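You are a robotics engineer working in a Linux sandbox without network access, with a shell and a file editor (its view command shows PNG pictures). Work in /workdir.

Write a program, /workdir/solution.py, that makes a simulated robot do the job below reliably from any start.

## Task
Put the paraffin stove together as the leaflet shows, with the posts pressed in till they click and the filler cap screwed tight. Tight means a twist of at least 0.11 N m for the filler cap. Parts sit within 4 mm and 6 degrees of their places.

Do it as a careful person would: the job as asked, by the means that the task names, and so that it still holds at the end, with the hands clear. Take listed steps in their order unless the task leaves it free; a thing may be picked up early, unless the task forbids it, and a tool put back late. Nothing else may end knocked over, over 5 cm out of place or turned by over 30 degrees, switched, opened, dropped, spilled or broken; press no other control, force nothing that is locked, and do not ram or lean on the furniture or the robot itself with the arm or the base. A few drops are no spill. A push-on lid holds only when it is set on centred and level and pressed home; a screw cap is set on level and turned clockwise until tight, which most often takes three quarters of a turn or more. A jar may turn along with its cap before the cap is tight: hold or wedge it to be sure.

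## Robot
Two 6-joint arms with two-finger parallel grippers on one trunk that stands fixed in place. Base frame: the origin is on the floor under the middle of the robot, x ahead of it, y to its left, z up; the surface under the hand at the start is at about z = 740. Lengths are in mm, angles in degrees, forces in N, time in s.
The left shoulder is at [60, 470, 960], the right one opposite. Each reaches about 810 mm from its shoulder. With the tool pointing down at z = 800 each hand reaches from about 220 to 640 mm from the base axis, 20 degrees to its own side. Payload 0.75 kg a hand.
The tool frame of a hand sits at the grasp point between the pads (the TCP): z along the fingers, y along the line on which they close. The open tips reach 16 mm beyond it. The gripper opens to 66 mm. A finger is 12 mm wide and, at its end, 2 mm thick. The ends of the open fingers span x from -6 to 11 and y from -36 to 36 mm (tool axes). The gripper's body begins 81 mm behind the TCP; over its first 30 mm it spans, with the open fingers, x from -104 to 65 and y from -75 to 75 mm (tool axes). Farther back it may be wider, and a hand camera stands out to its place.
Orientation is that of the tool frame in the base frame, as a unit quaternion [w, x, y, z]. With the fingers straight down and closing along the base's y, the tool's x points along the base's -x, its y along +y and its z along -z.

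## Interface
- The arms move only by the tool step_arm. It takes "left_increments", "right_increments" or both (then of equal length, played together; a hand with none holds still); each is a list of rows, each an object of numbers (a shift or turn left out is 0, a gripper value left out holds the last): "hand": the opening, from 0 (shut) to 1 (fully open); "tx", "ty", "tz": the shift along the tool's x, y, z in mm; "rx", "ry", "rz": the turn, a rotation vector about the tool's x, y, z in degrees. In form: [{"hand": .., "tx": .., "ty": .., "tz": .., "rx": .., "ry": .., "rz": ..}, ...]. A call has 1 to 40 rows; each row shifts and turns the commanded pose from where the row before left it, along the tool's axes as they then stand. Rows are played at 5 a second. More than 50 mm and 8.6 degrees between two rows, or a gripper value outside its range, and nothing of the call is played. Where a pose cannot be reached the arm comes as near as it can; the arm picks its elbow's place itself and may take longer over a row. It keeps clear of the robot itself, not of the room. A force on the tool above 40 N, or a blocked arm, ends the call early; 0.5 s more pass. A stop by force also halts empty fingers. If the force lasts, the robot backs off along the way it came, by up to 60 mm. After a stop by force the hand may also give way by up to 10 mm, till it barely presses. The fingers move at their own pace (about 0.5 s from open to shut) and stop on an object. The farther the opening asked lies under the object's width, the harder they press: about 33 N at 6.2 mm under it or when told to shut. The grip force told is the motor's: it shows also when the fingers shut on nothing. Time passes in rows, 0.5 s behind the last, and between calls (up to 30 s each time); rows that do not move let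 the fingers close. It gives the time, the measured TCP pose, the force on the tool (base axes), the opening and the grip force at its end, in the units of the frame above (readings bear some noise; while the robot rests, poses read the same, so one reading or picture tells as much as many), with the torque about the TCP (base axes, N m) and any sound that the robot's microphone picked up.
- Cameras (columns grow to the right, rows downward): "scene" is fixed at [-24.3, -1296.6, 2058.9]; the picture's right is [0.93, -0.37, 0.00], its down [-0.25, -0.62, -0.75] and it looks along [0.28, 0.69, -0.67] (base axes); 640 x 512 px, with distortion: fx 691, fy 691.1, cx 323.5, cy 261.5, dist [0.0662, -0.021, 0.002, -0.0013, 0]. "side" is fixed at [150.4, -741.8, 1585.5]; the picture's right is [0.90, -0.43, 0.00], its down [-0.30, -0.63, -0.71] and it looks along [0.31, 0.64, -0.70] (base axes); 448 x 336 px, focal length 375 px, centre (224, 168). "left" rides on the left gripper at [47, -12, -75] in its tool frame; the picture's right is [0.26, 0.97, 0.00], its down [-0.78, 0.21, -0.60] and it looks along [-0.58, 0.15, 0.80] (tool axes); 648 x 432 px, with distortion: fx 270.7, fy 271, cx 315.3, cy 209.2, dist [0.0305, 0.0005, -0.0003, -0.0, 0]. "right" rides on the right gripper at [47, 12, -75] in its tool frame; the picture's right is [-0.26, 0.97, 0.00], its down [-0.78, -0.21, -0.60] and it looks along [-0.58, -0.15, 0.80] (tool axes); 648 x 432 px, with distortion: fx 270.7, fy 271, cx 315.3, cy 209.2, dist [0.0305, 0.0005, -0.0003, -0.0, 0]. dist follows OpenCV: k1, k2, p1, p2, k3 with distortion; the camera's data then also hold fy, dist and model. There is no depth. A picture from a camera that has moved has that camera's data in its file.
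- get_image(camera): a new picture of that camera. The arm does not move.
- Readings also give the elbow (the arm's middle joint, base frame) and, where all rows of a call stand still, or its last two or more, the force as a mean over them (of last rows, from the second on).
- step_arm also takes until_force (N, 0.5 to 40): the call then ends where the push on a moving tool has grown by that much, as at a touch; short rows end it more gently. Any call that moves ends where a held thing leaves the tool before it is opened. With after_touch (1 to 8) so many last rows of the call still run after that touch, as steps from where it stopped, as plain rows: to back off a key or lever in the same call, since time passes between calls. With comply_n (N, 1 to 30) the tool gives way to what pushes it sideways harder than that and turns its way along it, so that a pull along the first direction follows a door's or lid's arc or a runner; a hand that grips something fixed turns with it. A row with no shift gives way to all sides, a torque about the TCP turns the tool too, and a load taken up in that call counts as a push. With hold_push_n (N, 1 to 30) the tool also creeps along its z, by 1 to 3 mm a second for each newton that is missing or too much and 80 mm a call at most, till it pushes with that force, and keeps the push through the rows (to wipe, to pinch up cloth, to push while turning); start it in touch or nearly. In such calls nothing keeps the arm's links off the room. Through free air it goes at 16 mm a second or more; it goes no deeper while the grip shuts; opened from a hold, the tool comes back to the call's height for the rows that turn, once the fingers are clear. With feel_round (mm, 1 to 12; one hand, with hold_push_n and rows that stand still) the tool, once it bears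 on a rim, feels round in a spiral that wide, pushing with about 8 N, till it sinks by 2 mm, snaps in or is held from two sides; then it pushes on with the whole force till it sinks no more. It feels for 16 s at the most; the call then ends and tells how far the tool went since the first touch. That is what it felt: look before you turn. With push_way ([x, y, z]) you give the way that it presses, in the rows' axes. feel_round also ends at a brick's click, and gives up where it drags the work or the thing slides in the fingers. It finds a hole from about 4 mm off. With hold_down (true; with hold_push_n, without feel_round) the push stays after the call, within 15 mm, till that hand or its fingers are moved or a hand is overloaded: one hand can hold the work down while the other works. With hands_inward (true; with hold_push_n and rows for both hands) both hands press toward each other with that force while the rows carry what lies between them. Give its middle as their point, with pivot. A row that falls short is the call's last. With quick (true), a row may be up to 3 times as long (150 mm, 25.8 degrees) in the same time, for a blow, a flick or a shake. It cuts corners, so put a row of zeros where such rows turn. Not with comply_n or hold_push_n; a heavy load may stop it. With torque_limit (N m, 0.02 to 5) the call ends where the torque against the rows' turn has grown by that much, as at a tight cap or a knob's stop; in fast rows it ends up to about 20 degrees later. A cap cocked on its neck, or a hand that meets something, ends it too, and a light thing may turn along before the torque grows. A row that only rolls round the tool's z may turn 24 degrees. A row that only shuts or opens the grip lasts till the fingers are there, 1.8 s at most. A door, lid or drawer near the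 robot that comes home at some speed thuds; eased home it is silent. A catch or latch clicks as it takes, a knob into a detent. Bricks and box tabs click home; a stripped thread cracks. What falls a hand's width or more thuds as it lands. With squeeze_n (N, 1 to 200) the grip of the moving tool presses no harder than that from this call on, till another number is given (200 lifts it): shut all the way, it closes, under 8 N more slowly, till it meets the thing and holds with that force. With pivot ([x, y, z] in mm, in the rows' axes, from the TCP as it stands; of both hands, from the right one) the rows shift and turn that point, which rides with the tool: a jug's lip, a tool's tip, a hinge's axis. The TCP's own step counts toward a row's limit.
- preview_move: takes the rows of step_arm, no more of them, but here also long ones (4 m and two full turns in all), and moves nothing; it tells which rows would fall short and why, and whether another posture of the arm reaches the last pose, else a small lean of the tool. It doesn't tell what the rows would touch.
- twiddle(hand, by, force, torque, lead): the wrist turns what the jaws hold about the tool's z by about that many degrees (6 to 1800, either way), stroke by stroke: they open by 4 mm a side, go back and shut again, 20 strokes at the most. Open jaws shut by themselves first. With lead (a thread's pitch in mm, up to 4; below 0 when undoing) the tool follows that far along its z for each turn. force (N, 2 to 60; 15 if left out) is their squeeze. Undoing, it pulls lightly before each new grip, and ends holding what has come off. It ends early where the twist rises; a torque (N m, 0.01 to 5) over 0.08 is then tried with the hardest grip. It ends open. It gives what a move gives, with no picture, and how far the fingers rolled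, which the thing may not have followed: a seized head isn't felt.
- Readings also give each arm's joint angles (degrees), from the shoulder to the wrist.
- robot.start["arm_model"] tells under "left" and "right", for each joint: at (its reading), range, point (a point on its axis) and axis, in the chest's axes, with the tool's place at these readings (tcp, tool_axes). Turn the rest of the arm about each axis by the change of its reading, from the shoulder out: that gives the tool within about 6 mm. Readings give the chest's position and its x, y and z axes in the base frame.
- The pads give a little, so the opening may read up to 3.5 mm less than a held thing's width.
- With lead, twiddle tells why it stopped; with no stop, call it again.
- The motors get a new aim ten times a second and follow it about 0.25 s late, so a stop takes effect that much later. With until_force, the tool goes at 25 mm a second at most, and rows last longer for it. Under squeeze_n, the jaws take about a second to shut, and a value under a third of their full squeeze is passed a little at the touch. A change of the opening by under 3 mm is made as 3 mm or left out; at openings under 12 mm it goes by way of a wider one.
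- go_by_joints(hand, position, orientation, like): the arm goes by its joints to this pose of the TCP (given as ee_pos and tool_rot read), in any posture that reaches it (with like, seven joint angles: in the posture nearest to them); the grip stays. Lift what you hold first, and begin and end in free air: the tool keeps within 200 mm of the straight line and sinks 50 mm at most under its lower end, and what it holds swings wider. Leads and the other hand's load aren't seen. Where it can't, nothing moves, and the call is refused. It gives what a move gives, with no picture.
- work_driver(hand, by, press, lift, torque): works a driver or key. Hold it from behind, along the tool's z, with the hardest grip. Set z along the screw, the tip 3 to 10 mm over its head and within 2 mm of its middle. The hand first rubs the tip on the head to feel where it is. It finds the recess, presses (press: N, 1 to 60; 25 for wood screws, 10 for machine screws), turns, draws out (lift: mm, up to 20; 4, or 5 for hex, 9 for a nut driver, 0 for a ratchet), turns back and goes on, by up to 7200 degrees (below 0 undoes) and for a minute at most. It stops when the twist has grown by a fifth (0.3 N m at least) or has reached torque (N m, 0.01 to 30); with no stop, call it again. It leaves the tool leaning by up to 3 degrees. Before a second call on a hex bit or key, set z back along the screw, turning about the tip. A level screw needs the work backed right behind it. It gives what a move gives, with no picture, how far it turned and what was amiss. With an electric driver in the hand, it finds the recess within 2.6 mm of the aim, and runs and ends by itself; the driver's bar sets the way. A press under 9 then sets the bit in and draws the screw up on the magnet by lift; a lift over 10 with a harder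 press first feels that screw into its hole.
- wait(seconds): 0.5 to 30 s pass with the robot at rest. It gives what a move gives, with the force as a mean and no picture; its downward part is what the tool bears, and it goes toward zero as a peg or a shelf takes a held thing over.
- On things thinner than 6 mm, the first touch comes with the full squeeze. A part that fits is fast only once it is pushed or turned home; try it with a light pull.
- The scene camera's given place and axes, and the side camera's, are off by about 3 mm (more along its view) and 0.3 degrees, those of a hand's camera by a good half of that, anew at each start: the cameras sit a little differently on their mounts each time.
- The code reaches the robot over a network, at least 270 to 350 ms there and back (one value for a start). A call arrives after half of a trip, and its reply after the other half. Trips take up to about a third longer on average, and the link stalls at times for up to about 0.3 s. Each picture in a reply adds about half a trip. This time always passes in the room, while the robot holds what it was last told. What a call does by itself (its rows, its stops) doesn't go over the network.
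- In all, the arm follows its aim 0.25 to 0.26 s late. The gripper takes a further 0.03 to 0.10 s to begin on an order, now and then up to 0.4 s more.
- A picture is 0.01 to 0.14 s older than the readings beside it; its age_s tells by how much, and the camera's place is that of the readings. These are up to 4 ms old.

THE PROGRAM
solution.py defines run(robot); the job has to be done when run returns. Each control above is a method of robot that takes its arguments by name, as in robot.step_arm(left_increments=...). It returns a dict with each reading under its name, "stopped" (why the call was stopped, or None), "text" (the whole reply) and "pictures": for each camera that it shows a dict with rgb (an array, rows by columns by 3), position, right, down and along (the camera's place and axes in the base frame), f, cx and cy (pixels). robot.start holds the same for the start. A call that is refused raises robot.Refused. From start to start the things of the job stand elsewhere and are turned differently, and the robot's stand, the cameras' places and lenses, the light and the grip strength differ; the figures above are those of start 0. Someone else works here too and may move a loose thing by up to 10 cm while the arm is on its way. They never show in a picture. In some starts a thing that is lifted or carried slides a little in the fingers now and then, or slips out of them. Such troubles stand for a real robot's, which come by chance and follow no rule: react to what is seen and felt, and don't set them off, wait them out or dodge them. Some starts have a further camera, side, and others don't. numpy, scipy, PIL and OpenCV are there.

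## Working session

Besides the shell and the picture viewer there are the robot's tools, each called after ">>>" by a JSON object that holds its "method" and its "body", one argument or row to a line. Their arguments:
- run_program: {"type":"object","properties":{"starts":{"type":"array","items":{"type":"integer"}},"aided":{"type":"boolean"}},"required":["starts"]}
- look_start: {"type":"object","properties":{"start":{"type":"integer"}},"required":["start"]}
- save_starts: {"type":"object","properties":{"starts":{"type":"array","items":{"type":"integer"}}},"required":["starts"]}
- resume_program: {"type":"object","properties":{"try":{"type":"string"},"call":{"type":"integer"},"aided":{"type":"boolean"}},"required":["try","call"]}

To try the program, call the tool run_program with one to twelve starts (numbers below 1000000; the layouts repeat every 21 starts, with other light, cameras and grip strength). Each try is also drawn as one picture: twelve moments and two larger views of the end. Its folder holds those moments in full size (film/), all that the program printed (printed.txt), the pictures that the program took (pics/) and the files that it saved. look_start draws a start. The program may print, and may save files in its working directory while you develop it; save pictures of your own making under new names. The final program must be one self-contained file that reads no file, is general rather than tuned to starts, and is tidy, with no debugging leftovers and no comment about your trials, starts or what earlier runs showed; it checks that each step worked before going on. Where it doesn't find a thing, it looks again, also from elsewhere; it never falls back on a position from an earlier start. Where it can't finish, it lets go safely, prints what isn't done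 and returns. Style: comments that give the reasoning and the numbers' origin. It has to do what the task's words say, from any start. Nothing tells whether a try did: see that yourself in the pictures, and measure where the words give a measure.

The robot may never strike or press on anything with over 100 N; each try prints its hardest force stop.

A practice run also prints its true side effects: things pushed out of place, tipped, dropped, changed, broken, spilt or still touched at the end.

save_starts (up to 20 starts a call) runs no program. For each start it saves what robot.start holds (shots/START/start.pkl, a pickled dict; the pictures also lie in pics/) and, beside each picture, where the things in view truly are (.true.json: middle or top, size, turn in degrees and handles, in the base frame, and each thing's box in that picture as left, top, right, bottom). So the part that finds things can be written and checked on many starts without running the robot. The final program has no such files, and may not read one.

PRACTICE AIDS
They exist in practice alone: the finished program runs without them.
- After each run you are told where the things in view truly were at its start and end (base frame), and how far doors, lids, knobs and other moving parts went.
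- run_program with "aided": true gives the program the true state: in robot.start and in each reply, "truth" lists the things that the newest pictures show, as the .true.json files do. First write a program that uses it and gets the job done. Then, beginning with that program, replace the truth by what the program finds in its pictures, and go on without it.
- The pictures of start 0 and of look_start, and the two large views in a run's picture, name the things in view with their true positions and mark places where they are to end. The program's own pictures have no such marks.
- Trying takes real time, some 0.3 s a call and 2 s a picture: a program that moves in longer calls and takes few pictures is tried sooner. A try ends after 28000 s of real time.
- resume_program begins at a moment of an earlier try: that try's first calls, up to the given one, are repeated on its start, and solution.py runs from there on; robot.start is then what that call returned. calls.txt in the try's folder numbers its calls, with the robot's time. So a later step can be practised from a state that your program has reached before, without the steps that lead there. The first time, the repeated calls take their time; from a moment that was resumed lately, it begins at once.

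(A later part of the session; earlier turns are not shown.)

```bash
cd /workdir && cat src/a_geo.py src/b_parts.py src/c_belief.py
```

```text
from typing import NamedTuple

import cv2
import numpy as np
from numpy.linalg import inv, norm
from scipy.spatial import cKDTree
from scipy.spatial.transform import Rotation


class Trouble(Exception):
    """A step did not work out."""


# ---------------------------------------------------------------- poses (4x4; mm, degrees)

def shift(x=0.0, y=0.0, z=0.0):
    pose = np.eye(4)
    pose[:3, 3] = x, y, z
    return pose


def turn(axis, angle):
    c, s = np.cos(np.radians(angle)), np.sin(np.radians(angle))
    i, j = {'x': (1, 2), 'y': (2, 0), 'z': (0, 1)}[axis]
    pose = np.eye(4)
    pose[i, i], pose[i, j], pose[j, i], pose[j, j] = c, -s, s, c
    return pose


def to_pose(six):
    """The pose of a shift and a rotation vector."""
    pose = shift(*six[:3])
    pose[:3, :3] = cv2.Rodrigues(np.radians(six[3:]))[0]
    return pose


def to_six(pose):
    return np.r_[pose[:3, 3], Rotation.from_matrix(pose[:3, :3]).as_rotvec(degrees=True)]


def apply(pose, points):
    return np.asarray(points, float) @ pose[:3, :3].T + pose[:3, 3]


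def polar(radius, angle, z=0.0):
    return np.array([radius * np.cos(np.radians(angle)), radius * np.sin(np.radians(angle)), z])


def bearing(vector):
    return np.degrees(np.arctan2(vector[1], vector[0]))


def wrap(angle, period=360.0):
    return (angle + period / 2) % period - period / 2


def tilt(pose):
    return np.degrees(np.arccos(np.clip(pose[2, 2], -1, 1)))


def pointing(place, heading, lean=0.0, roll=0.0):
    """A tool pose: fingers down, then leant so that their tips swing toward the heading."""
    return shift(*place) @ turn('z', heading) @ turn('y', 180 - lean) @ turn('z', roll)


# ---------------------------------------------------------------- shapes

TABLE, GREEN, BLACK, BRASS, RED, WHITE, WOOD, SHINY, RIM, MESH = range(10)


class Shape:
    """A body made of turned pieces (material, axis, profile of radius and height) and of
    upright boxes (material, pose of the middle, half sizes)."""

    def __init__(self, lathes=(), boxes=()):
        self.lathes, self.boxes = list(lathes), list(boxes)
        # Flat rings get a trace of slope, so that one formula serves for every cone.
        self.cones = np.array([(axis[0], axis[1], r0, z0, r1, z1 if z1 != z0 else z0 + 0.01, material)
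                               for material, axis, profile in self.lathes
                               for (r0, z0), (r1, z1) in zip(profile, profile[1:])]).reshape(-1, 7)
        self.rings = np.array(sorted({(axis[0], axis[1], r, z) for _, axis, profile in self.lathes
                                      for r, z in profile if r > 0})).reshape(-1, 4)
        corners = [apply(pose, np.multiply(half, (a, b, c))) for _, pose, half in self.boxes
                   for a in (-1, 1) for b in (-1, 1) for c in (-1, 1)]
        spans = np.array([(np.hypot(x, y) + r, z) for x, y, r, z in self.rings]
                         + [(np.hypot(x, y), z) for x, y, z in corners])
        self.radius, self.top = spans.max(0)
        self.middle = np.array([0, 0, (self.top + spans[:, 1].min()) / 2])
        self.bound = np.hypot(spans[:, 0], spans[:, 1] - self.middle[2]).max()
        self.is_rod = self.top > 10 * self.radius

    def lying(self):
        """Its pose when it has fallen over, about the place under its middle."""
        return shift(-self.top / 2, 0, self.radius) @ turn('y', 90)

    def core(self):
        """A plainer shape to search for: a rack's block, or else what is round about the axis."""
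        block = [piece for piece in self.boxes if piece[0] == WOOD]
        return Shape(boxes=block) if block else Shape(piece for piece in self.lathes if norm(piece[1][:2]) == 0)

    def points(self):
        """Points on the rims."""
        return np.array([polar(r, angle, z) + (x, y, 0) for x, y, r, z in self.rings
                         for angle in np.linspace(0, 360, 4 + int(r / 4), endpoint=False)])

    def gap(self, points):
        """How far each point keeps from the body, taken as solid down to the ground."""
        x, y, r, z = self.rings.T
        beside = [np.hypot(points[:, :1] - x, points[:, 1:2] - y) - r]
        above = [points[:, 2:] - z]
        for _, pose, half in self.boxes:
            outside = np.abs(apply(inv(pose), points)) - half
            beside.append(outside[:, :2].max(1, keepdims=True))
            above.append(points[:, 2:] - pose[2, 3] - half[2])
        return np.maximum(np.hstack(beside), np.hstack(above)).min(1)

    def cast(self, eye, rays):
        """How far each unit ray from the eye goes till it meets the body, and what it meets."""
        depth, material = np.full(len(rays), np.inf), np.zeros(len(rays), int)
        near = norm(np.cross(rays, self.middle - eye), axis=1) < self.bound
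        rays, hits, kinds = rays[near], [], []
        x, y, r0, z0, r1, z1, cone_material = self.cones.T
        slope = (r1 - r0) / (z1 - z0)
        ex, ey, er = eye[0] - x, eye[1] - y, r0 + slope * (eye[2] - z0)
        dx, dy, dz = rays.T[:, :, None]
        a = dx ** 2 + dy ** 2 - (slope * dz) ** 2
        b = dx * ex + dy * ey - slope * dz * er
        with np.errstate(invalid='ignore', divide='ignore'):
            root = np.sqrt(b * b - a * (ex ** 2 + ey ** 2 - er ** 2))
            for t in ((-b - root) / a, (-b + root) / a):
                z = eye[2] + t * dz
                hits.append(np.where((t > 0) & ((z - z0) * (z - z1) <= 0), t, np.inf))
                kinds += list(cone_material)
            for box_material, pose, half in self.boxes:
                start, way = apply(inv(pose), eye), rays @ pose[:3, :3]
                t = np.stack([(half - start) / way, (np.negative(half) - start) / way])
                enter, leave = t.min(0).max(1), t.max(0).min(1)
                hits.append(np.where((enter > 0) & (enter < leave), enter, np.inf)[:, None])
                kinds.append(box_material)
        hits = np.hstack(hits)
        depth[near], material[near] = hits.min(1), np.array(kinds)[hits.argmin(1)]
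        return depth, np.where(np.isfinite(depth), material, TABLE)

    def outline(self, eye, step):
        """Points, about a step apart, and their tangents on all lines that may show as edges."""
        points, tangents, lines = [], [], []
        for x, y, r, z in self.rings:
            angle = np.linspace(0, 2 * np.pi, int(np.clip(2 * np.pi * r / step, 12, 110)), endpoint=False)
            c, s = np.cos(angle), np.sin(angle)
            points.append(np.c_[x + r * c, y + r * s, z + 0 * c])
            tangents.append(np.c_[-s, c, 0 * c])
        for x, y, r0, z0, r1, z1, _ in self.cones:
            toward = eye[:2] - (x, y)
            cosine = (r0 + (r1 - r0) / (z1 - z0) * (eye[2] - z0)) / max(norm(toward), 1e-6)
            if abs(cosine) < 1 and abs(z1 - z0) > 3:
                for side in (-1, 1):
                    angle = bearing(toward) + side * np.degrees(np.arccos(cosine))
                    lines.append((polar(r0, angle, z0) + (x, y, 0), polar(r1, angle, z1) + (x, y, 0)))
        for _, pose, half in self.boxes:
            for axis in range(3):
                for a, b in ((1, 1), (1, -1), (-1, 1), (-1, -1)):
                    lines.append([apply(pose, np.roll((end, a, b), axis) * half) for end in (-1, 1)])
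        for start, end in lines:
            length = norm(end - start)
            count = max(1, int(length / step))
            points.append(start + (np.arange(count)[:, None] + 0.5) / count * (end - start))
            tangents.append(np.tile((end - start) / length, (count, 1)))
        return np.vstack(points), np.vstack(tangents)
# The parts, measured in hand-camera pictures. Each has its origin under its middle; the tank's x
# points away from the filler neck, at the far socket.
AXIS = (0, 0)
TUBES = [polar(38, 22.5 + 45 * k, 101) for k in range(8)]
SOCKETS = [polar(98, 120 * k, 73) for k in range(3)]
NECK = polar(95.3, 180, 70)
DECK = 92.0


def sleeve_shape(outer):
    """Perforated sheet between two beads."""
    wall = outer - 1.2
    return Shape([(MESH, AXIS, [(outer - 2, 80), (outer - 2, 0), (outer, 0), (outer, 2), (wall, 3), (wall, 77), (outer, 78), (outer, 80)]),
                  (RIM, AXIS, [(outer, 80), (outer - 2, 80)])])


def mouth_pieces(top, rim, outer, inner, foot):
    return [(SHINY, top, [(outer, foot), (outer, top[2])]), (rim, top, [(outer, top[2]), (inner, top[2])]),
            (BLACK, top, [(inner, top[2]), (0, top[2] - 1)])]


def wick_pieces(axis=AXIS, foot=0.0):
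    return [(SHINY, axis, [(0, foot), (4, foot), (4, foot + 80)]),
            (WHITE, axis, [(4, foot + 80), (4, foot + 114), (0, foot + 114)])]


def post_pieces(axis=AXIS, foot=0.0):
    return [(SHINY, axis, [(0, foot), (5, foot), (5, foot + 122), (3.3, foot + 122), (3.3, foot + 133), (0, foot + 136)])]


TANK = Shape(
    [(GREEN, AXIS, [(119.5, 0), (119.5, 44), (116.7, 50.3), (112.7, 54.7), (50, 56), (50, 88.5)]),
     (BLACK, AXIS, [(50, 88.5), (70.6, 88.5), (70.6, 98.5), (68.7, 99.4), (67.3, 96), (67.3, DECK), (27, DECK),
                    (22.2, 101.4), (0, 101.4)])]
    + mouth_pieces(NECK, BRASS, 13.1, 10.5, 55)
    + [piece for tube in TUBES for piece in mouth_pieces(tube, BRASS, 6.55, 0, DECK)[:2]]
    + [piece for socket in SOCKETS for piece in mouth_pieces(socket, RIM, 9, 5.3, 55)])
CAP = Shape([(RED, AXIS, [(0, 0), (16.4, 0), (16.4, 17), (0, 17)])])
WICK = Shape(wick_pieces())
POST = Shape(post_pieces())
NARROW, WIDE = sleeve_shape(29), sleeve_shape(48)
JACKET = Shape([(GREEN, AXIS, [(64, 0), (66, 0), (66, 80), (64, 80), (64, 0)])])
SPREADER = Shape([(BLACK, AXIS, [(0, 0), (25, 0), (25, 6), (30.5, 6), (30.5, 9.5), (7, 9.5)]),
                  (SHINY, AXIS, [(7, 9.5), (7, 24)]), (BRASS, AXIS, [(7, 24), (0, 24)])])
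PLATE = Shape([(GREEN, AXIS, [(68.5, 3), (68.5, 0), (116.5, 0), (116.5, 17), (113.5, 17), (113.5, 3), (68.5, 3)])]
              + [(SHINY, polar(98, 120 * k), [(4, 3.1), (0, 3.1)]) for k in range(3)])
SUPPORT = Shape([(BLACK, AXIS, [(83.5, 0), (91.7, 0), (91.7, 8), (83.5, 8), (83.5, 0)])],
                [(BLACK, turn('z', 45 + 90 * k) @ shift(r, 0, z), half) for k in range(4)
                 for r, z, half in ((62, 25, (29, 3, 7)), (87.5, 13, (4.5, 5, 5)))])
WICK_RACK, POST_RACK = (36.5, 72, 20.5), (30, 46, 19)
WICK_HOLES = [np.array([x, y, 6.0]) for x in (-18, 18) for y in (-51, -17, 17, 51)]
POST_HOLES = [np.array([0, y, 6.0]) for y in (-32, 0, 32)]


def rack_shape(half, pieces, holes):
    return Shape([piece for hole in holes for piece in pieces(hole, hole[2])], [(WOOD, shift(z=half[2]), half)])
# ---------------------------------------------------------------- what is known, and how well

class Belief:
    """One Gaussian over the errors of both arms and the poses of all things."""

    def __init__(self):
        self.x, self.cov = np.zeros(0), np.zeros((0, 0))

    def add(self, sigmas):
        index = len(self.x) + np.arange(len(sigmas))
        self.x, self.cov = np.r_[self.x, np.zeros(len(sigmas))], np.pad(self.cov, (0, len(sigmas)))
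        self.fade(index, sigmas)
        return index

    def fade(self, index, sigmas, keep=0.0):
        """Forget these entries, wholly or all but a share, in favour of zero with that spread."""
        self.x[index] *= keep
        self.cov[index] *= keep
        self.cov[:, index] *= keep
        self.loosen(index, np.multiply(sigmas, np.sqrt(1 - keep ** 2)))

    def loosen(self, index, sigmas):
        self.cov[index, index] += np.square(sigmas)

    def linearise(self, pose_of, index):
        """A pose that depends on these entries, its derivatives, and its covariance."""
        pose = pose_of(self.x)
        back, slopes = inv(pose), np.zeros((6, len(self.x)))
        for i in index:
            x = self.x.copy()
            x[i] += 1e-3
            step = back @ pose_of(x)
            slopes[:, i] = np.r_[step[:3, 3], np.degrees([step[2, 1], step[0, 2], step[1, 0]])] * 1e3
        return pose, slopes, slopes @ self.cov @ slopes.T

    def learn(self, slopes, prior, change, information):
        """Take in that a linearised pose was found changed by so much."""
        gain = self.cov @ slopes.T @ inv(prior)
        self.x += gain @ change
        self.cov -= gain @ (prior - inv(inv(prior) + information)) @ gain.T
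        self.cov = (self.cov + self.cov.T) / 2


class Thing:
    """A body at parent * frame * (small unknown pose) * local; the parent is a thing or an arm.
    Its marks are things that sit on it, and tell its place where they hide it. Its origin is the seat
    that it was taken from."""

    def __init__(self, belief, name, shape=None, period=0):
        self.belief, self.name, self.shape, self.period = belief, name, shape, period
        self.index = belief.add(np.zeros(6))
        self.parent = self.frame = self.local = self.origin = None
        self.lost, self.clicked, self.marks = True, False, []

    def put(self, parent, frame, sigmas, local=np.eye(4)):
        self.parent, self.frame, self.local, self.lost = parent, frame, local, False
        self.belief.fade(self.index, sigmas)

    def with_marks(self):
        """One shape for the thing and its marks."""
        lathes = [(material, apply(mark.frame, (*axis[:2], 0)), np.add(profile, (0, mark.frame[2, 3])))
                  for mark in self.marks for material, axis, profile in mark.shape.lathes]
        return Shape(self.shape.lathes + lathes, self.shape.boxes)

    def is_known(self):
        return not self.lost and (not isinstance(self.parent, Thing) or self.parent.is_known())

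    def lies(self):
        return tilt(self.pose()) > 60

    def relative(self, x=None):
        return self.frame @ to_pose((self.belief.x if x is None else x)[self.index]) @ self.local

    def pose(self, x=None):
        return self.parent.pose(x) @ self.relative(x) if self.parent else self.relative(x)

    def depends(self):
        return set(self.index) | (self.parent.depends() if self.parent else set())


class Seat(NamedTuple):
    """A place for a part, which rides with the thing that it is on."""
    parent: Thing
    frame: np.ndarray

    def pose(self):
        return self.parent.pose() @ self.frame
```

```bash
cd /workdir && cat src/d_arm.py
```

```text
# ---------------------------------------------------------------- the arms

# Upper arm, forearm and hand, from robot.start["arm_model"]. Joint vectors here are: azimuth, upper
# arm from the vertical, elbow, forearm roll, wrist pitch, wrist roll.
LINKS = np.array([305.85, 300.0, 199.7])
OPEN = 66.0
# The joint readings are off by some degrees, the links and the shoulder by some millimetres.
ARM_SIGMAS = np.r_[[2.0] * 3, [3.0] * 3, [2.0] * 3, [1.5] * 3]
MOUNT_SIGMAS = np.r_[[1.5] * 3, [0.3] * 3]
# What these leave unexplained; it changes as the arm moves on.
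SLACK_SIGMAS = np.r_[[0.7] * 3, [0.15] * 3]
# Degrees that each joint gives for a N m, measured by pressing.
COMPLIANCE = np.array([0, 0.17, 0.155, 1.5, 0.4, 1.5])


def joint_frames(q, links=LINKS):
    """The frames at shoulder, elbow, wrist and tool, from the shoulder's place."""
    shoulder = turn('z', q[0]) @ turn('y', q[1])
    elbow = shoulder @ shift(z=links[0]) @ turn('y', q[2])
    wrist = elbow @ shift(z=links[1]) @ turn('z', q[3]) @ turn('y', q[4])
    return shoulder, elbow, wrist, wrist @ turn('z', q[5]) @ shift(z=links[2])


def joints_for(tool, links=LINKS):
    upper, fore, hand = links
    wrist = apply(tool, (0, 0, -hand))
    span = min(norm(wrist), upper + fore - 1e-3)
    slant = np.degrees(np.arctan2(norm(wrist[:2]), wrist[2]))
    first = slant - np.degrees(np.arccos((upper ** 2 + span ** 2 - fore ** 2) / (2 * upper * span)))
    second = slant + np.degrees(np.arccos((fore ** 2 + span ** 2 - upper ** 2) / (2 * fore * span)))
    rest = (turn('z', bearing(wrist)) @ turn('y', second)).T @ tool
    return np.r_[bearing(wrist), first, second - first, Rotation.from_matrix(rest[:3, :3]).as_euler('ZYZ', degrees=True)]


def lattice(low, high, step):
    axes = [np.linspace(a, b, 2 + int((b - a) / step)) for a, b in zip(low, high)]
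    return np.stack(np.meshgrid(*axes), -1).reshape(-1, 3)


def finger_points(opening):
    """Measured in pictures: a finger widens from 12 to 48 mm and thickens from 3 to 24 mm."""
    x, y, z = lattice((-1, 0, -55), (1, 1, 16.5), 7).T
    x, y, z = np.r_[x, 0 * x], np.r_[y, y], np.r_[z, z]
    half = np.c_[x * np.interp(z, (-55, 16.5), (24, 6)), opening / 2 + y * np.interp(z, (-55, -10, 16.5), (24, 12.5, 3)), z]
    return np.vstack([half, half * (1, -1, 1)])


def body_points(side):
    """The fingers' rail, the camera, the motor and the wrist."""
    return np.vstack([lattice((-24, -75, -100), (24, 75, -70), 16),
                      lattice((36, -12.7 * side - 13, -95), (65, -12.7 * side + 13, -66), 11),
                      lattice((-104, -28, -135), (-30, 28, -95), 20), lattice((-32, -32, -240), (32, 32, -100), 33)])


def camera_mount(side):
    """The hand camera's pose in the tool frame: it looks at a point 10 mm behind the TCP."""
    place = np.array([47.3, -12.7 * side, -75.0])
    along = ((0, 0, -10) - place) / norm((0, 0, -10) - place)
    right = np.array([along[1], -along[0], 0]) / norm(along[:2])
    mount = shift(*place)
    mount[:3, :3] = np.c_[right, np.cross(along, right), along]
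    return mount


class Arm:
    """Moves one hand to true poses, by making up for the reading's errors and the joints' friction."""

    def __init__(self, robot, belief, name):
        self.robot, self.belief, self.name = robot, belief, name
        self.side = 1 if name == 'left' else -1
        self.base = shift(*np.add(robot.start['chest position'], (60, 470 * self.side, 0)))
        self.mount, self.body = camera_mount(self.side), body_points(self.side)
        self.held, self.least_opening, self.pair, self.tree = None, 0.0, (), (None, None)
        self.errors, self.mount_errors = belief.add(ARM_SIGMAS), belief.add(MOUNT_SIGMAS)
        self.slack = belief.add(SLACK_SIGMAS)
        self.reading_bias, self.pictures = np.zeros(6), 0
        self.drag, self.way = np.zeros((2, 6)), np.zeros(6)
        self.q, self.heard = None, ''
        self.read(robot.start)
        self.command, self.anchored = self.q, False

    # -- where it is

    def read(self, reply):
        w, x, y, z = reply[self.name + '_tool_rot']
        self.reading = shift(*reply[self.name + '_ee_pos'])
        self.reading[:3, :3] = Rotation.from_quat([x, y, z, w]).as_matrix()
        self.opening, self.posture = reply[self.name + '_opening'], reply[self.name + '_joint angles']
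        self.heard += str(reply.get('heard') or '') + ' '
        self.force = np.array(reply[self.name + '_ft_force'])
        self.torque = np.array(reply[self.name + '_wrist_torque'])
        q = joints_for(inv(self.base) @ self.reading @ to_pose(self.reading_bias))
        if self.q is not None:
            # Some 60 degrees of joint motion make the slack a new one.
            self.belief.fade(self.slack, SLACK_SIGMAS, np.exp(-norm(q - self.q) / 60))
        self.q = q

    def read_camera(self, camera):
        """A picture's camera pose is the finer reading; the other one is trimmed to agree with it."""
        tool = camera @ inv(self.mount)
        self.pictures += 1
        self.reading_bias += (to_six(inv(self.reading) @ tool) - self.reading_bias) / min(self.pictures, 15)
        self.q = joints_for(inv(self.base) @ tool)

    def pose(self, x=None, q=None):
        x = self.belief.x if x is None else x
        errors = x[self.errors]
        tool = joint_frames((self.q if q is None else q) + errors[:6], LINKS + errors[6:9])[-1]
        return self.base @ shift(*errors[9:]) @ tool @ to_pose(x[self.slack])

    def has_clicked(self):
        """Whether a push fit has snapped home, and not popped out since."""
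        return max(self.heard.rfind('snap'), self.heard.rfind('click')) > self.heard.rfind('pop')

    def depends(self):
        return set(self.errors) | set(self.slack)

    def solve(self, pose):
        """The joint readings at which the tool truly has this pose."""
        errors = self.belief.x[self.errors]
        tool = inv(self.base @ shift(*errors[9:])) @ pose @ inv(to_pose(self.belief.x[self.slack]))
        return joints_for(tool, LINKS + errors[6:9]) - errors[:6]

    def can_reach(self, pose, bend=22):
        """The elbow has to stay bent and the wrist too, or friction cannot be made up for."""
        q = self.solve(pose)
        return q[1] < 76 and q[2] > bend and abs(q[3]) < 100 and 10 < q[4] < 120 and abs(q[5]) < 160

    def outside(self):
        """A search tree of points on the hand and along the forearm."""
        if self.tree[0] is not self.q:
            _, elbow, wrist, _ = (self.base @ frame for frame in joint_frames(self.q))
            forearm = apply(elbow, lattice((-35, -35, 0), (35, 35, LINKS[1]), 40))
            hand = apply(self.pose(), np.vstack([self.body, finger_points(self.opening)]))
            self.tree = self.q, cKDTree(np.vstack([forearm, hand]))
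        return self.tree[1]

    def heading(self, place):
        return bearing(np.subtract(place[:2], self.base[:2, 3]))

    # -- moving

    def lag(self, q, way):
        """How far the joints rest from their command after moving this way (-1, 0 or 1 each): sag
        and friction, both growing with the levers (m) of the arm's weight; fitted to free moves."""
        shoulder, elbow, wrist, tool = joint_frames(q)
        at_elbow, at_wrist, at_tool = (frame[:3, 3] @ polar(1e-3, q[0]) for frame in (elbow, wrist, tool))
        hand = np.cross(tool[:3, 3] - wrist[:3, 3], (0, 0, -1e-3))
        upper = 0.35 * at_elbow + 0.5 * at_wrist + 0.15 * at_tool
        sag = np.array([0, 0.05 + 3.36 * upper, 1.57 * (0.7 * at_wrist + 0.3 * at_tool - at_elbow),
                        4.6 * hand @ elbow[:3, 2], 1.1 * hand @ wrist[:3, 1], 0])
        friction = np.array([0.11, 0.47 + 1.78 * upper, 0.4, 0.12, 0.2, 0.19])
        return sag - way * friction + self.drag[0] + way * self.drag[1]

    def call(self, control, **arguments):
        try:
            reply = control(**arguments)
        except self.robot.Refused as refusal:
            self.anchored = False
            raise Trouble(f'a move of the {self.name} arm was refused: {refusal}')
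        self.read(reply)
        if reply['stopped'] or (self.held and self.opening < self.least_opening):
            # Both arms now hold where they are, by commands that can only be guessed.
            for arm in self.pair:
                arm.read(reply)
                arm.command, arm.way, arm.anchored = arm.q - arm.lag(arm.q, 0), np.zeros(6), False
            raise Trouble(reply['stopped'] or f'the {self.held.name} slipped out')

    def jump(self, pose):
        """Go by the joints. As this command is absolute, the rows after it start from a known pose."""
        q = self.solve(pose)
        command = q - self.lag(q, 0)
        aim = self.base @ joint_frames(command)[-1]
        x, y, z, w = Rotation.from_matrix(aim[:3, :3]).as_quat()
        self.command, self.way, self.anchored = command, np.zeros(6), True
        self.call(self.robot.go_by_joints, hand=self.name, position=list(aim[:3, 3]), orientation=[w, x, y, z], like=self.posture)

    def send(self, commands, widths=(), **options):
        """Play commanded joint vectors, one a row, with the openings (mm) of the first rows."""
        rows, before = [], joint_frames(self.command)[-1]
        for q, width in zip(commands, list(widths) + [None] * len(commands)):
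            after = joint_frames(q)[-1]
            step = to_six(inv(before) @ after)
            count = int(np.ceil(max(norm(step[:3]) / 48, norm(step[3:]) / 8.4, 1e-9)))
            stations = [before @ to_pose(step * k / count) for k in range(count + 1)]
            for a, b in zip(stations, stations[1:]):
                rows.append(dict(zip(('tx', 'ty', 'tz', 'rx', 'ry', 'rz'), map(float, to_six(inv(a) @ b)))))
                if width is not None:
                    rows[-1]['hand'] = float(np.clip(width / OPEN, 0, 1))
            before = after
        for first in range(0, len(rows), 40):
            self.call(self.robot.step_arm, **{self.name + '_increments': rows[first:first + 40]}, **options)
        self.command = commands[-1]

    def follow(self, path, width=None):
        """Lead the joints along a path. Each command runs ahead by the friction; the last one takes
        that lead back, since a joint creeps on as long as it is left under tension."""
        commands, before, way = [], self.q, np.zeros(6)
        pace = np.clip(np.abs(np.subtract(path, self.q)).max(0) / 0.05, 0, 1)
        for q in path:
            way = np.where(np.abs(q - before) > 1e-4, np.sign(q - before) * pace, way)
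            commands.append(q - self.lag(q, way))
            before = q
        commands += [commands[-1]] * 2 + [path[-1] - self.lag(path[-1], 0)]
        self.way = np.zeros(6)
        self.send(commands, [width])
        miss = np.clip(self.q - path[-1], -0.8, 0.8)
        self.drag += 0.15 * miss, 0.08 * miss * way

    def route(self, poses, speed):
        """Joint vectors through these poses at up to so many mm a row, in arcs about the shoulder,
        easing in at the start and out at the end."""
        def unroll(pose):
            heading = self.heading(pose[:3, 3])
            return heading, turn('z', -heading) @ inv(self.base) @ pose

        stops = [unroll(pose) for pose in [self.pose()] + list(poses)]
        legs = [(b[0] - a[0], to_six(inv(a[1]) @ b[1])) for a, b in zip(stops, stops[1:])]
        # A degree counts as 10 mm at the shoulder and as 5 mm at the tool.
        marks = np.cumsum([0] + [max(np.hypot(10 * swing, norm(step[:3])), 5 * norm(step[3:]), 1e-6) for swing, step in legs])
        count = int(np.ceil(1.5 * marks[-1] / speed))
        share = np.arange(1, count + 1) / count
        path = []
        for mark in marks[-1] * share ** 2 * (3 - 2 * share):
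            leg = min(np.searchsorted(marks, mark), len(legs)) - 1
            part = (mark - marks[leg]) / (marks[leg + 1] - marks[leg])
            (heading, start), (swing, step) = stops[leg], legs[leg]
            path.append(self.solve(self.base @ turn('z', heading + part * swing) @ start @ to_pose(part * step)))
        return path

    def move(self, *poses, speed=36, width=None):
        self.follow(self.route(poses, speed), width)

    def settle(self, pose, within):
        """If the last move missed its pose, aim again, past it by a share of the misses."""
        aim = pose
        for _ in range(3):
            miss = self.pose()[:3, 3] - pose[:3, 3]
            log('miss', miss, self.q - self.solve(aim), self.drag[:, 1:3].ravel())
            if norm(miss) < within:
                return
            aim = shift(*-miss / 2) @ aim
            self.move(aim)

    def sideways(self, point, aside):
        """The change of azimuth and wrist that moves a point of the hand or its load aside."""
        pose = self.pose()
        wrist = apply(pose, (0, 0, -LINKS[2]))
        frame = shift(*wrist) @ turn('z', self.heading(wrist))
        out, across = np.dot(aside, frame[:2, :2])
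        change = self.solve(frame @ turn('y', -np.degrees(out / (wrist[2] - point[2]))) @ inv(frame) @ pose) - self.q
        change[0] += np.degrees(across / norm(point[:2] - self.base[:2, 3]))
        return change

    def sink(self, down, sideways=0):
        """Carry the command on downward by so much. Joints that keep their direction keep their
        friction and follow closely. So shoulder and elbow only sink, and any way aside is left to
        the azimuth and the wrist, which turn back easily."""
        rate = self.solve(shift(z=-1) @ self.pose()) - self.q
        change = down * rate + sideways
        way = np.where(np.abs(change) > (0.025, 9, 9, 0.08, 0.08, 0.1), np.sign(change), self.way)
        way[1:3] = np.clip(rate[1:3] / 0.015, -1, 1)
        start = self.command + self.lag(self.q, self.way) - self.lag(self.q, way)
        self.way, rows = way, 2 + int(down / 5)
        self.send([start + change * k / rows for k in range(1, rows + 1)])

    def press(self, force, point, sideways=0):
        """Bear harder by so many newtons on a point. To sink on would tip the hand over, so each joint
        is given just the lead that makes its share of a plumb force."""
        local = apply(inv(self.pose()), point)
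        levers = [(apply(self.pose(q=self.q + step), local)[2] - point[2]) / np.radians(1000) for step in np.eye(6)]
        change = -force * np.multiply(levers, COMPLIANCE) + sideways
        self.send([self.command + change / 2, self.command + change])

    def relax(self, width=None):
        """Take all tension out of the joints, and only then move the fingers."""
        self.way = np.zeros(6)
        self.send([self.q - self.lag(self.q, 0)] * 2, [None, width])

    def grip(self, width, **options):
        self.send([self.command], [width], **options)
```

```bash
cd /workdir && cat src/e_vision.py
```

```text
# ---------------------------------------------------------------- seeing

# Each material's looks, taken from pictures of it: mean and spread of log brightness, of log
# red/green and of log green/blue, all against the table in the same picture.
LOOKS = {
    TABLE: ((-0.15, 0, 0), (0.28, 0.03, 0.04)),
    GREEN: ((-0.65, -0.55, 0.08), (0.4, 0.19, 0.08)),
    BLACK: ((-1.1, -0.05, -0.13), (0.27, 0.05, 0.08)),
    BRASS: ((-0.45, 0.12, 0.52), (0.35, 0.07, 0.17)),
    RED: ((-0.65, 0.88, -0.09), (0.35, 0.24, 0.11)),
    WHITE: ((0.14, -0.06, -0.13), (0.2, 0.03, 0.045)),
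    WOOD: ((-0.7, 0.25, 0.08), (0.25, 0.05, 0.05)),
    SHINY: ((-0.8, 0, 0.1), (0.42, 0.25, 0.3)),
    RIM: ((0.0, -0.1, -0.15), (0.28, 0.05, 0.08)),
    MESH: ((-0.5, -0.02, -0.01), (0.28, 0.07, 0.06)),
}
# A finger (x, distance from its pad, z in the tool frame) and the gripper's body with the camera.
FINGER = np.array([(-3, 0, 16.5), (8.5, 0, 16.5), (8.5, 3, 16.5), (-3, 3, 16.5),
                   (-30, 0, -55), (24, 0, -55), (24, 34, -55), (-30, 34, -55)])
CARRIER = np.array([(x, y, z) for x in (-30, 24) for y in (14, 52) for z in (-36, -70)])
BODY = np.array([(x, y, z) for x in (-104, 75) for y in (-75, 75) for z in (-55, -200)])


def sample(image, pixels):
    pixels = np.asarray(pixels, np.float32)
    return cv2.remap(image, pixels.reshape(len(pixels), -1, 2), None, cv2.INTER_LINEAR,
                     borderMode=cv2.BORDER_REPLICATE).reshape(pixels.shape[:-1] + image.shape[2:])


def camera_pose(picture):
    pose = shift(*picture['position'])
    pose[:3, :3] = Rotation.from_matrix(np.c_[picture['right'], picture['down'], picture['along']]).as_matrix()
    return pose


class View:
    """A hand camera's picture, with what is needed to compare shapes with it."""

    def __init__(self, picture, arm, other):
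        self.arm, self.q = arm, arm.q
        self.focal = np.array([picture['f'], picture.get('fy', picture['f'])])
        self.centre = np.array([picture['cx'], picture['cy']])
        self.distortion = np.array(picture.get('dist', np.zeros(5)), float)
        self.image = cv2.GaussianBlur(picture['rgb'].astype(np.float32), (0, 0), 0.5)
        self.free = np.zeros(self.image.shape[:2], np.float32)
        self.free[2:-2, 2:-2] = 1
        for hand in (arm, other):
            for side in (-1, 1):
                for corners in (FINGER, CARRIER):
                    self.hide(hand.pose(), (corners + (0, hand.opening / 2, 0)) * (1, side, 1))
        self.hide(other.pose(), BODY)
        self.free = cv2.erode(self.free, np.ones((5, 5)))

        red, green, blue = cv2.split(np.log(self.image + 10))
        light = (red + green + blue) / 3
        self.colour = np.dstack([light, red - green, green - blue])
        # The tan table is the yardstick for exposure and colour cast.
        tan = (np.abs(red - green - 0.15) < 0.15) & (np.abs(green - blue - 0.27) < 0.17) & (light > 4.4) & (self.free > 0)
        table = np.median(self.colour[tan], axis=0) if tan.sum() > 500 else (5.1, 0.15, 0.27)
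        self.colour -= np.float32(table)
        self.maps = {}

    def hide(self, pose, corners):
        """Blank out a convex body."""
        corners = apply(inv(self.pose()) @ pose, corners)
        points = (corners[:, None, None] + (corners[:, None] - corners[:, None, None])
                  * np.linspace(0, 1, 12)[:, None]).reshape(-1, 3)
        points = points[points[:, 2] > 0.35 * norm(points, axis=1)]
        if len(points):
            cv2.fillConvexPoly(self.free, cv2.convexHull(np.int32(self.project(points).round())), 0)

    def pose(self, x=None):
        x = self.arm.belief.x if x is None else x
        return self.arm.pose(x, self.q) @ self.arm.mount @ to_pose(x[self.arm.mount_errors])

    def project(self, points):
        flat = points[..., :2] / np.maximum(points[..., 2:], 1)
        x, y = flat[..., 0], flat[..., 1]
        k1, k2, p1, p2, k3 = self.distortion
        r = np.minimum(x * x + y * y, 3)
        grow = 1 + r * (k1 + r * (k2 + r * k3))
        return np.stack([x * grow + 2 * p1 * x * y + p2 * (r + 2 * x * x),
                         y * grow + 2 * p2 * x * y + p1 * (r + 2 * y * y)], -1) * self.focal + self.centre

    def likeness(self, material):
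        """For each pixel, from 0 to 1, how well it could show this material."""
        if material not in self.maps:
            mean, spread = np.float32(LOOKS[material])
            off = np.square((self.colour - mean) / spread).sum(2)
            self.maps[material] = 1 / (1 + np.square(off / 7))
        return self.maps[material]

    def distinct(self, material):
        """Where this material shows and the table does not. Perforated steel mirrors the table, and
        is told from it by its holes: brightness that changes in every direction."""
        if material not in (MESH, RIM):
            return self.likeness(material) * (1 - self.likeness(TABLE)) * self.free
        down, right = np.gradient(self.colour[..., 0])
        a, b, c = (cv2.GaussianBlur(part, (0, 0), 2.5) for part in (right * right, down * down, right * down))
        grain = np.sqrt(np.maximum((a + b) / 2 - np.hypot((a - b) / 2, c), 0))
        return np.clip((grain - 0.01) / 0.02, 0, 1) * self.likeness(MESH) * self.free


class Edges:
    """The edge points that a shape shows at a pose in the camera's frame, among other things."""

    def __init__(self, view, shape, pose, others=(), step=3.0, masked=True):
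        eye = inv(pose)[:3, 3]
        points, tangents = shape.outline(eye, step * norm(eye - shape.middle) / view.focal[0])
        seen = apply(pose, points)
        pixels = view.project(seen)
        keep = ((sample(view.free, pixels) > 0.99) | (not masked)) & (seen[:, 2] > 20)
        self.share = keep.mean()
        points, seen, pixels, tangents = points[keep], seen[keep], pixels[keep], tangents[keep] @ pose[:3, :3].T
        distance = norm(seen, axis=1)
        across = np.cross(seen, tangents)
        across /= norm(across, axis=1)[:, None] + 1e-9
        # One ray a little to either side tells what the edge parts, and whether it is hidden.
        rays = np.vstack([seen / distance[:, None] + side * 0.6 / view.focal[0] * across for side in (-1, 1)])
        depth, material = shape.cast(eye, rays @ pose[:3, :3])
        own = np.isfinite(depth)
        for other, other_pose in others:
            other_depth, other_material = other.cast(inv(other_pose)[:3, 3], rays @ other_pose[:3, :3])
            nearer = other_depth < depth
            depth[nearer], material[nearer], own[nearer] = other_depth[nearer], other_material[nearer], False
        behind = np.minimum(depth.reshape(2, -1) - distance, 99)
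        material, own = material.reshape(2, -1), own.reshape(2, -1)
        # A ray that grazes a round side enters it well before the outline's own point.
        graze = np.where(behind.max(0) > 4, 2 + np.sqrt(shape.radius * distance / view.focal[0] * 1.5), 3)
        keep = ((behind.min(0) > -graze) & ((np.abs(behind) < graze) & own).any(0)
                & ((material[0] != material[1]) | (behind.max(0) > 6)))
        along = view.project(seen + 0.1 * tangents) - pixels
        normals = np.c_[-along[:, 1], along[:, 0]] / (norm(along, axis=1)[:, None] + 1e-9)
        normals *= np.sign(((view.project(seen + across) - pixels) * normals).sum(1))[:, None]
        # The nearer side comes first, and normals point away from it.
        flip = np.where(material[0] != material[1], np.where(np.abs(behind[0] - behind[1]) > 4, behind[1] < behind[0],
                                                             material[1] < material[0]), behind[1] < behind[0])
        self.points, self.pixels = points[keep], pixels[keep]
        self.normals = np.where(flip[:, None], -normals, normals)[keep]
        self.material = np.where(flip, material[::-1], material)[:, keep]
        self.own = np.where(flip, own[::-1], own)[:, keep]

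    def slopes(self, view, pose):
        """How many pixels each point moves along its normal for a small change of the pose."""
        moved = [view.project(apply(pose @ to_pose(1e-2 * unit), self.points)) for unit in np.eye(6)]
        return (((np.array(moved) - self.pixels) * self.normals).sum(2) * 1e2).T

    def candidates(self, view, reach):
        """The six likeliest edges along each normal: how far off they lie, and their worth (0 to 1)."""
        steps = np.arange(-reach - 2, reach + 2.1, 0.5)
        line = self.pixels[:, None] + steps[:, None] * self.normals[:, None]
        beside = 1.2 * self.normals[:, None, ::-1] * (1, -1)
        colour = sum(sample(view.image, line + k * beside) for k in (-1, 0, 1)) / 3
        jump = norm(colour[:, 5:-1] - colour[:, 1:-5], axis=2)
        before, here, after = jump[:, :-2], jump[:, 1:-1], jump[:, 2:]
        contrast = here / (colour[:, 4:-4].mean(2) + 40)
        worth = contrast ** 2 / (contrast ** 2 + 0.12 ** 2) * (here > before) * (here >= after)
        for side, sign in enumerate((-1, 1)):
            for material in np.unique(self.material[side]):
                rows = self.material[side] == material
                # Colours bleed across an edge, so they are read both near it and farther off.
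                like = np.maximum(*(sample(view.likeness(material), line[rows, 4:-4] + sign * away * self.normals[rows, None])
                                    for away in (1.5, 3)))
                # What lies behind a body is less certain than the body itself.
                worth[rows] *= np.where(self.own[side, rows, None], 0.1 + 0.9 * like, 0.5 + 0.5 * like)
        worth *= sample(view.free, line[:, 4:-4]) > 0.5
        offsets = steps[4:-4] + 0.25 * np.clip((before - after) / np.minimum(before - 2 * here + after, -1e-6), -1, 1)
        best = np.argsort(-worth * (1 - 0.3 * np.abs(offsets) / reach), axis=1)[:, :6]
        return np.take_along_axis(offsets, best, 1), np.take_along_axis(worth, best, 1)


def match(view, shape, pose, prior, others, guess=None):
    """Fit a shape's edges to the picture, near a pose with this covariance. Gives a score from 0 to 1,
    the number of edge points, the change of the pose and the information that the edges hold on it."""
    random = np.random.default_rng(0)
    change = np.zeros(6) if guess is None else guess
    stiffness, score, information = inv(prior), 0.0, np.zeros((6, 6))
    for again in range(4):
        now = pose @ to_pose(change)
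        edges = Edges(view, shape, now, others)
        if len(edges.points) < 12:
            return 0.0, 0, change, np.zeros((6, 6))
        # Steps are taken in the frame of the pose as it now stands; this turns them into changes.
        into = np.array([to_six(to_pose(change) @ to_pose(1e-2 * unit)) - change for unit in np.eye(6)]).T * 1e2
        slopes = edges.slopes(view, now) @ inv(into)
        # Search widely by drawing poses, but no farther than the edges' slopes hold (about 7 pixels).
        cov = inv(stiffness + slopes.T @ slopes / len(slopes) / (7.0, 3.0, 1.5, 1.5)[again] ** 2)
        spread = np.sqrt(np.einsum('ij,jk,ik->i', slopes, cov, slopes))
        offsets, worth = edges.candidates(view, int(np.clip(3 * np.percentile(spread, 90), 4, 24)))
        step, few = np.zeros(6), slice(None, None, 1 + len(slopes) // 250)
        while True:
            width = np.sqrt(np.trace(slopes @ cov @ slopes.T) / len(slopes))
            if width < 0.7:
                break
            draws = np.vstack([step, step + random.standard_normal((500, 6)) @ np.linalg.cholesky(cov).T])
            miss = np.float32(draws @ slopes[few].T)[:, :, None] - np.float32(offsets[few])
            fit = (np.float32(worth[few]) / (1 + np.square(miss / np.float32(0.6 + 0.4 * width)))).max(2).mean(1)
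            merit = 100 * fit - 0.5 * (((change + draws) @ stiffness) * (change + draws)).sum(1)
            best = draws[np.argsort(-merit)[:20]]
            step, cov = best[:5].mean(0), 0.5 * np.cov(best.T) + 0.2 * cov
        # Least squares on the nearest edges. Blur makes each kind of edge lie a little off; that
        # offset is fitted along and left out again.
        kinds = np.unique(edges.material[0] * 16 + edges.material[1], return_inverse=True)[1]
        full = np.c_[slopes, np.eye(kinds.max() + 1)[kinds]]
        step = np.r_[step, np.zeros(kinds.max() + 1)]
        held = np.eye(len(step)) / 0.35 ** 2
        held[:6, :6] = stiffness
        for width in (1.2, 0.9, 0.7, 0.6, 0.6):
            miss = offsets - (full @ step)[:, None]
            weights = worth / (1 + (miss / width) ** 2) ** 2
            pick = np.arange(len(full)), weights.argmax(1)
            # Neighbouring points err alike, so that many count for no more than 100 of 0.5 pixels each.
            weight = weights[pick] * min(1, 100 / len(full)) / 0.5 ** 2
            normal = full.T * weight @ full + held
            step += np.linalg.solve(normal, full.T @ (weight * miss[pick]) - held @ (step + np.pad(change, (0, len(step) - 6))))
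        change = change + step[:6]
        # In a busy patch edges are met anywhere, so what is met 3 pixels aside is taken off.
        on, before, behind = ((worth / (1 + (offsets - (full @ step)[:, None] + aside) ** 2)).max(1).mean() for aside in (0, -3, 3))
        score = on - (before + behind) / 2
        information = inv(inv(normal)[:6, :6]) - stiffness
        if np.sqrt(np.mean((slopes @ step[:6]) ** 2)) < 0.8:
            break
    return score, len(full), change, information


def best_turn(view, shape, pose, angles):
    """The pose turned about its own axis to where the most edges meet."""
    def merit(angle):
        edges = Edges(view, shape, pose @ turn('z', angle))
        if not len(edges.points):
            return 0
        offsets, worth = edges.candidates(view, 3)
        return ((worth / (1 + (offsets / 1.5) ** 2)).max(1) - 0.2).sum()

    return pose @ turn('z', max(angles, key=merit))


def search(view, shape, floor, reach, rest):
    """Likely places, best first, of a shape that rests so on a plane (in the camera's frame), within
    reach of its origin. This goes by colour alone: the body's just inside its edges, not so outside."""
    maps = np.zeros((len(LOOKS),) + view.free.shape, np.float32)
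    # Bright steel takes on any colour, so it is only used for rods, which have little else.
    materials = {piece[0] for piece in shape.lathes + shape.boxes} - (set() if shape.is_rod else {SHINY})
    for material in materials:
        maps[material] = cv2.GaussianBlur(view.distinct(material), (0, 0), 1.5)
    anything = maps.max(0) > 0.5
    height, width = view.free.shape
    cell = 70.0
    fine = np.linspace(-0.45, 0.45, 10) * cell
    moves = np.array([(a, b, 0) for a in fine for b in fine])
    cells = np.arange(-round(reach / cell), round(reach / cell) + 1) * cell
    found = []
    for x, y in ((x, y) for x in cells for y in cells if np.hypot(x, y) < reach + cell / 2):
        here = floor @ shift(x, y)
        middle = apply(here @ rest, shape.middle)
        size = view.focal[0] * (shape.bound + cell / 2) / max(middle[2], 1)
        (left, top), (right, bottom) = np.int32([view.project(middle) - size, view.project(middle) + size]).clip(0)
        if middle[2] < 60 or norm(middle) > 600 or anything[top:bottom, left:right].sum() < 60:
            continue
        for yaw in range(0, 360, 6) if tilt(rest) else range(0, 180, 12) if shape.boxes else (0,):
            pose = here @ turn('z', yaw) @ rest
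            edges = Edges(view, shape, pose, step=9, masked=False)
            telling = (edges.material[0] != edges.material[1]) & np.isin(edges.material[0], list(materials)) & (edges.material[1] != MESH)
            if telling.sum() < 6:
                continue
            pixels = view.project(apply(pose, edges.points[telling]) + (moves @ floor[:3, :3].T)[:, None])
            like = []
            for side in (-2.5, 5):
                u, v = np.int32(pixels + side * edges.normals[telling] + 0.5).transpose(2, 0, 1)
                u, v = u.clip(0, width - 1), v.clip(0, height - 1)
                like.append(maps[edges.material[0, telling], v, u])
            shown = view.free[v, u]
            merit = ((like[0] - like[1]) * shown).sum(1) / (shown.sum(1) + 0.3 * telling.sum() + 1)
            found.append((merit.max(), here @ shift(*moves[merit.argmax()]) @ turn('z', yaw)))
    return sorted(found, key=lambda entry: -entry[0])
```

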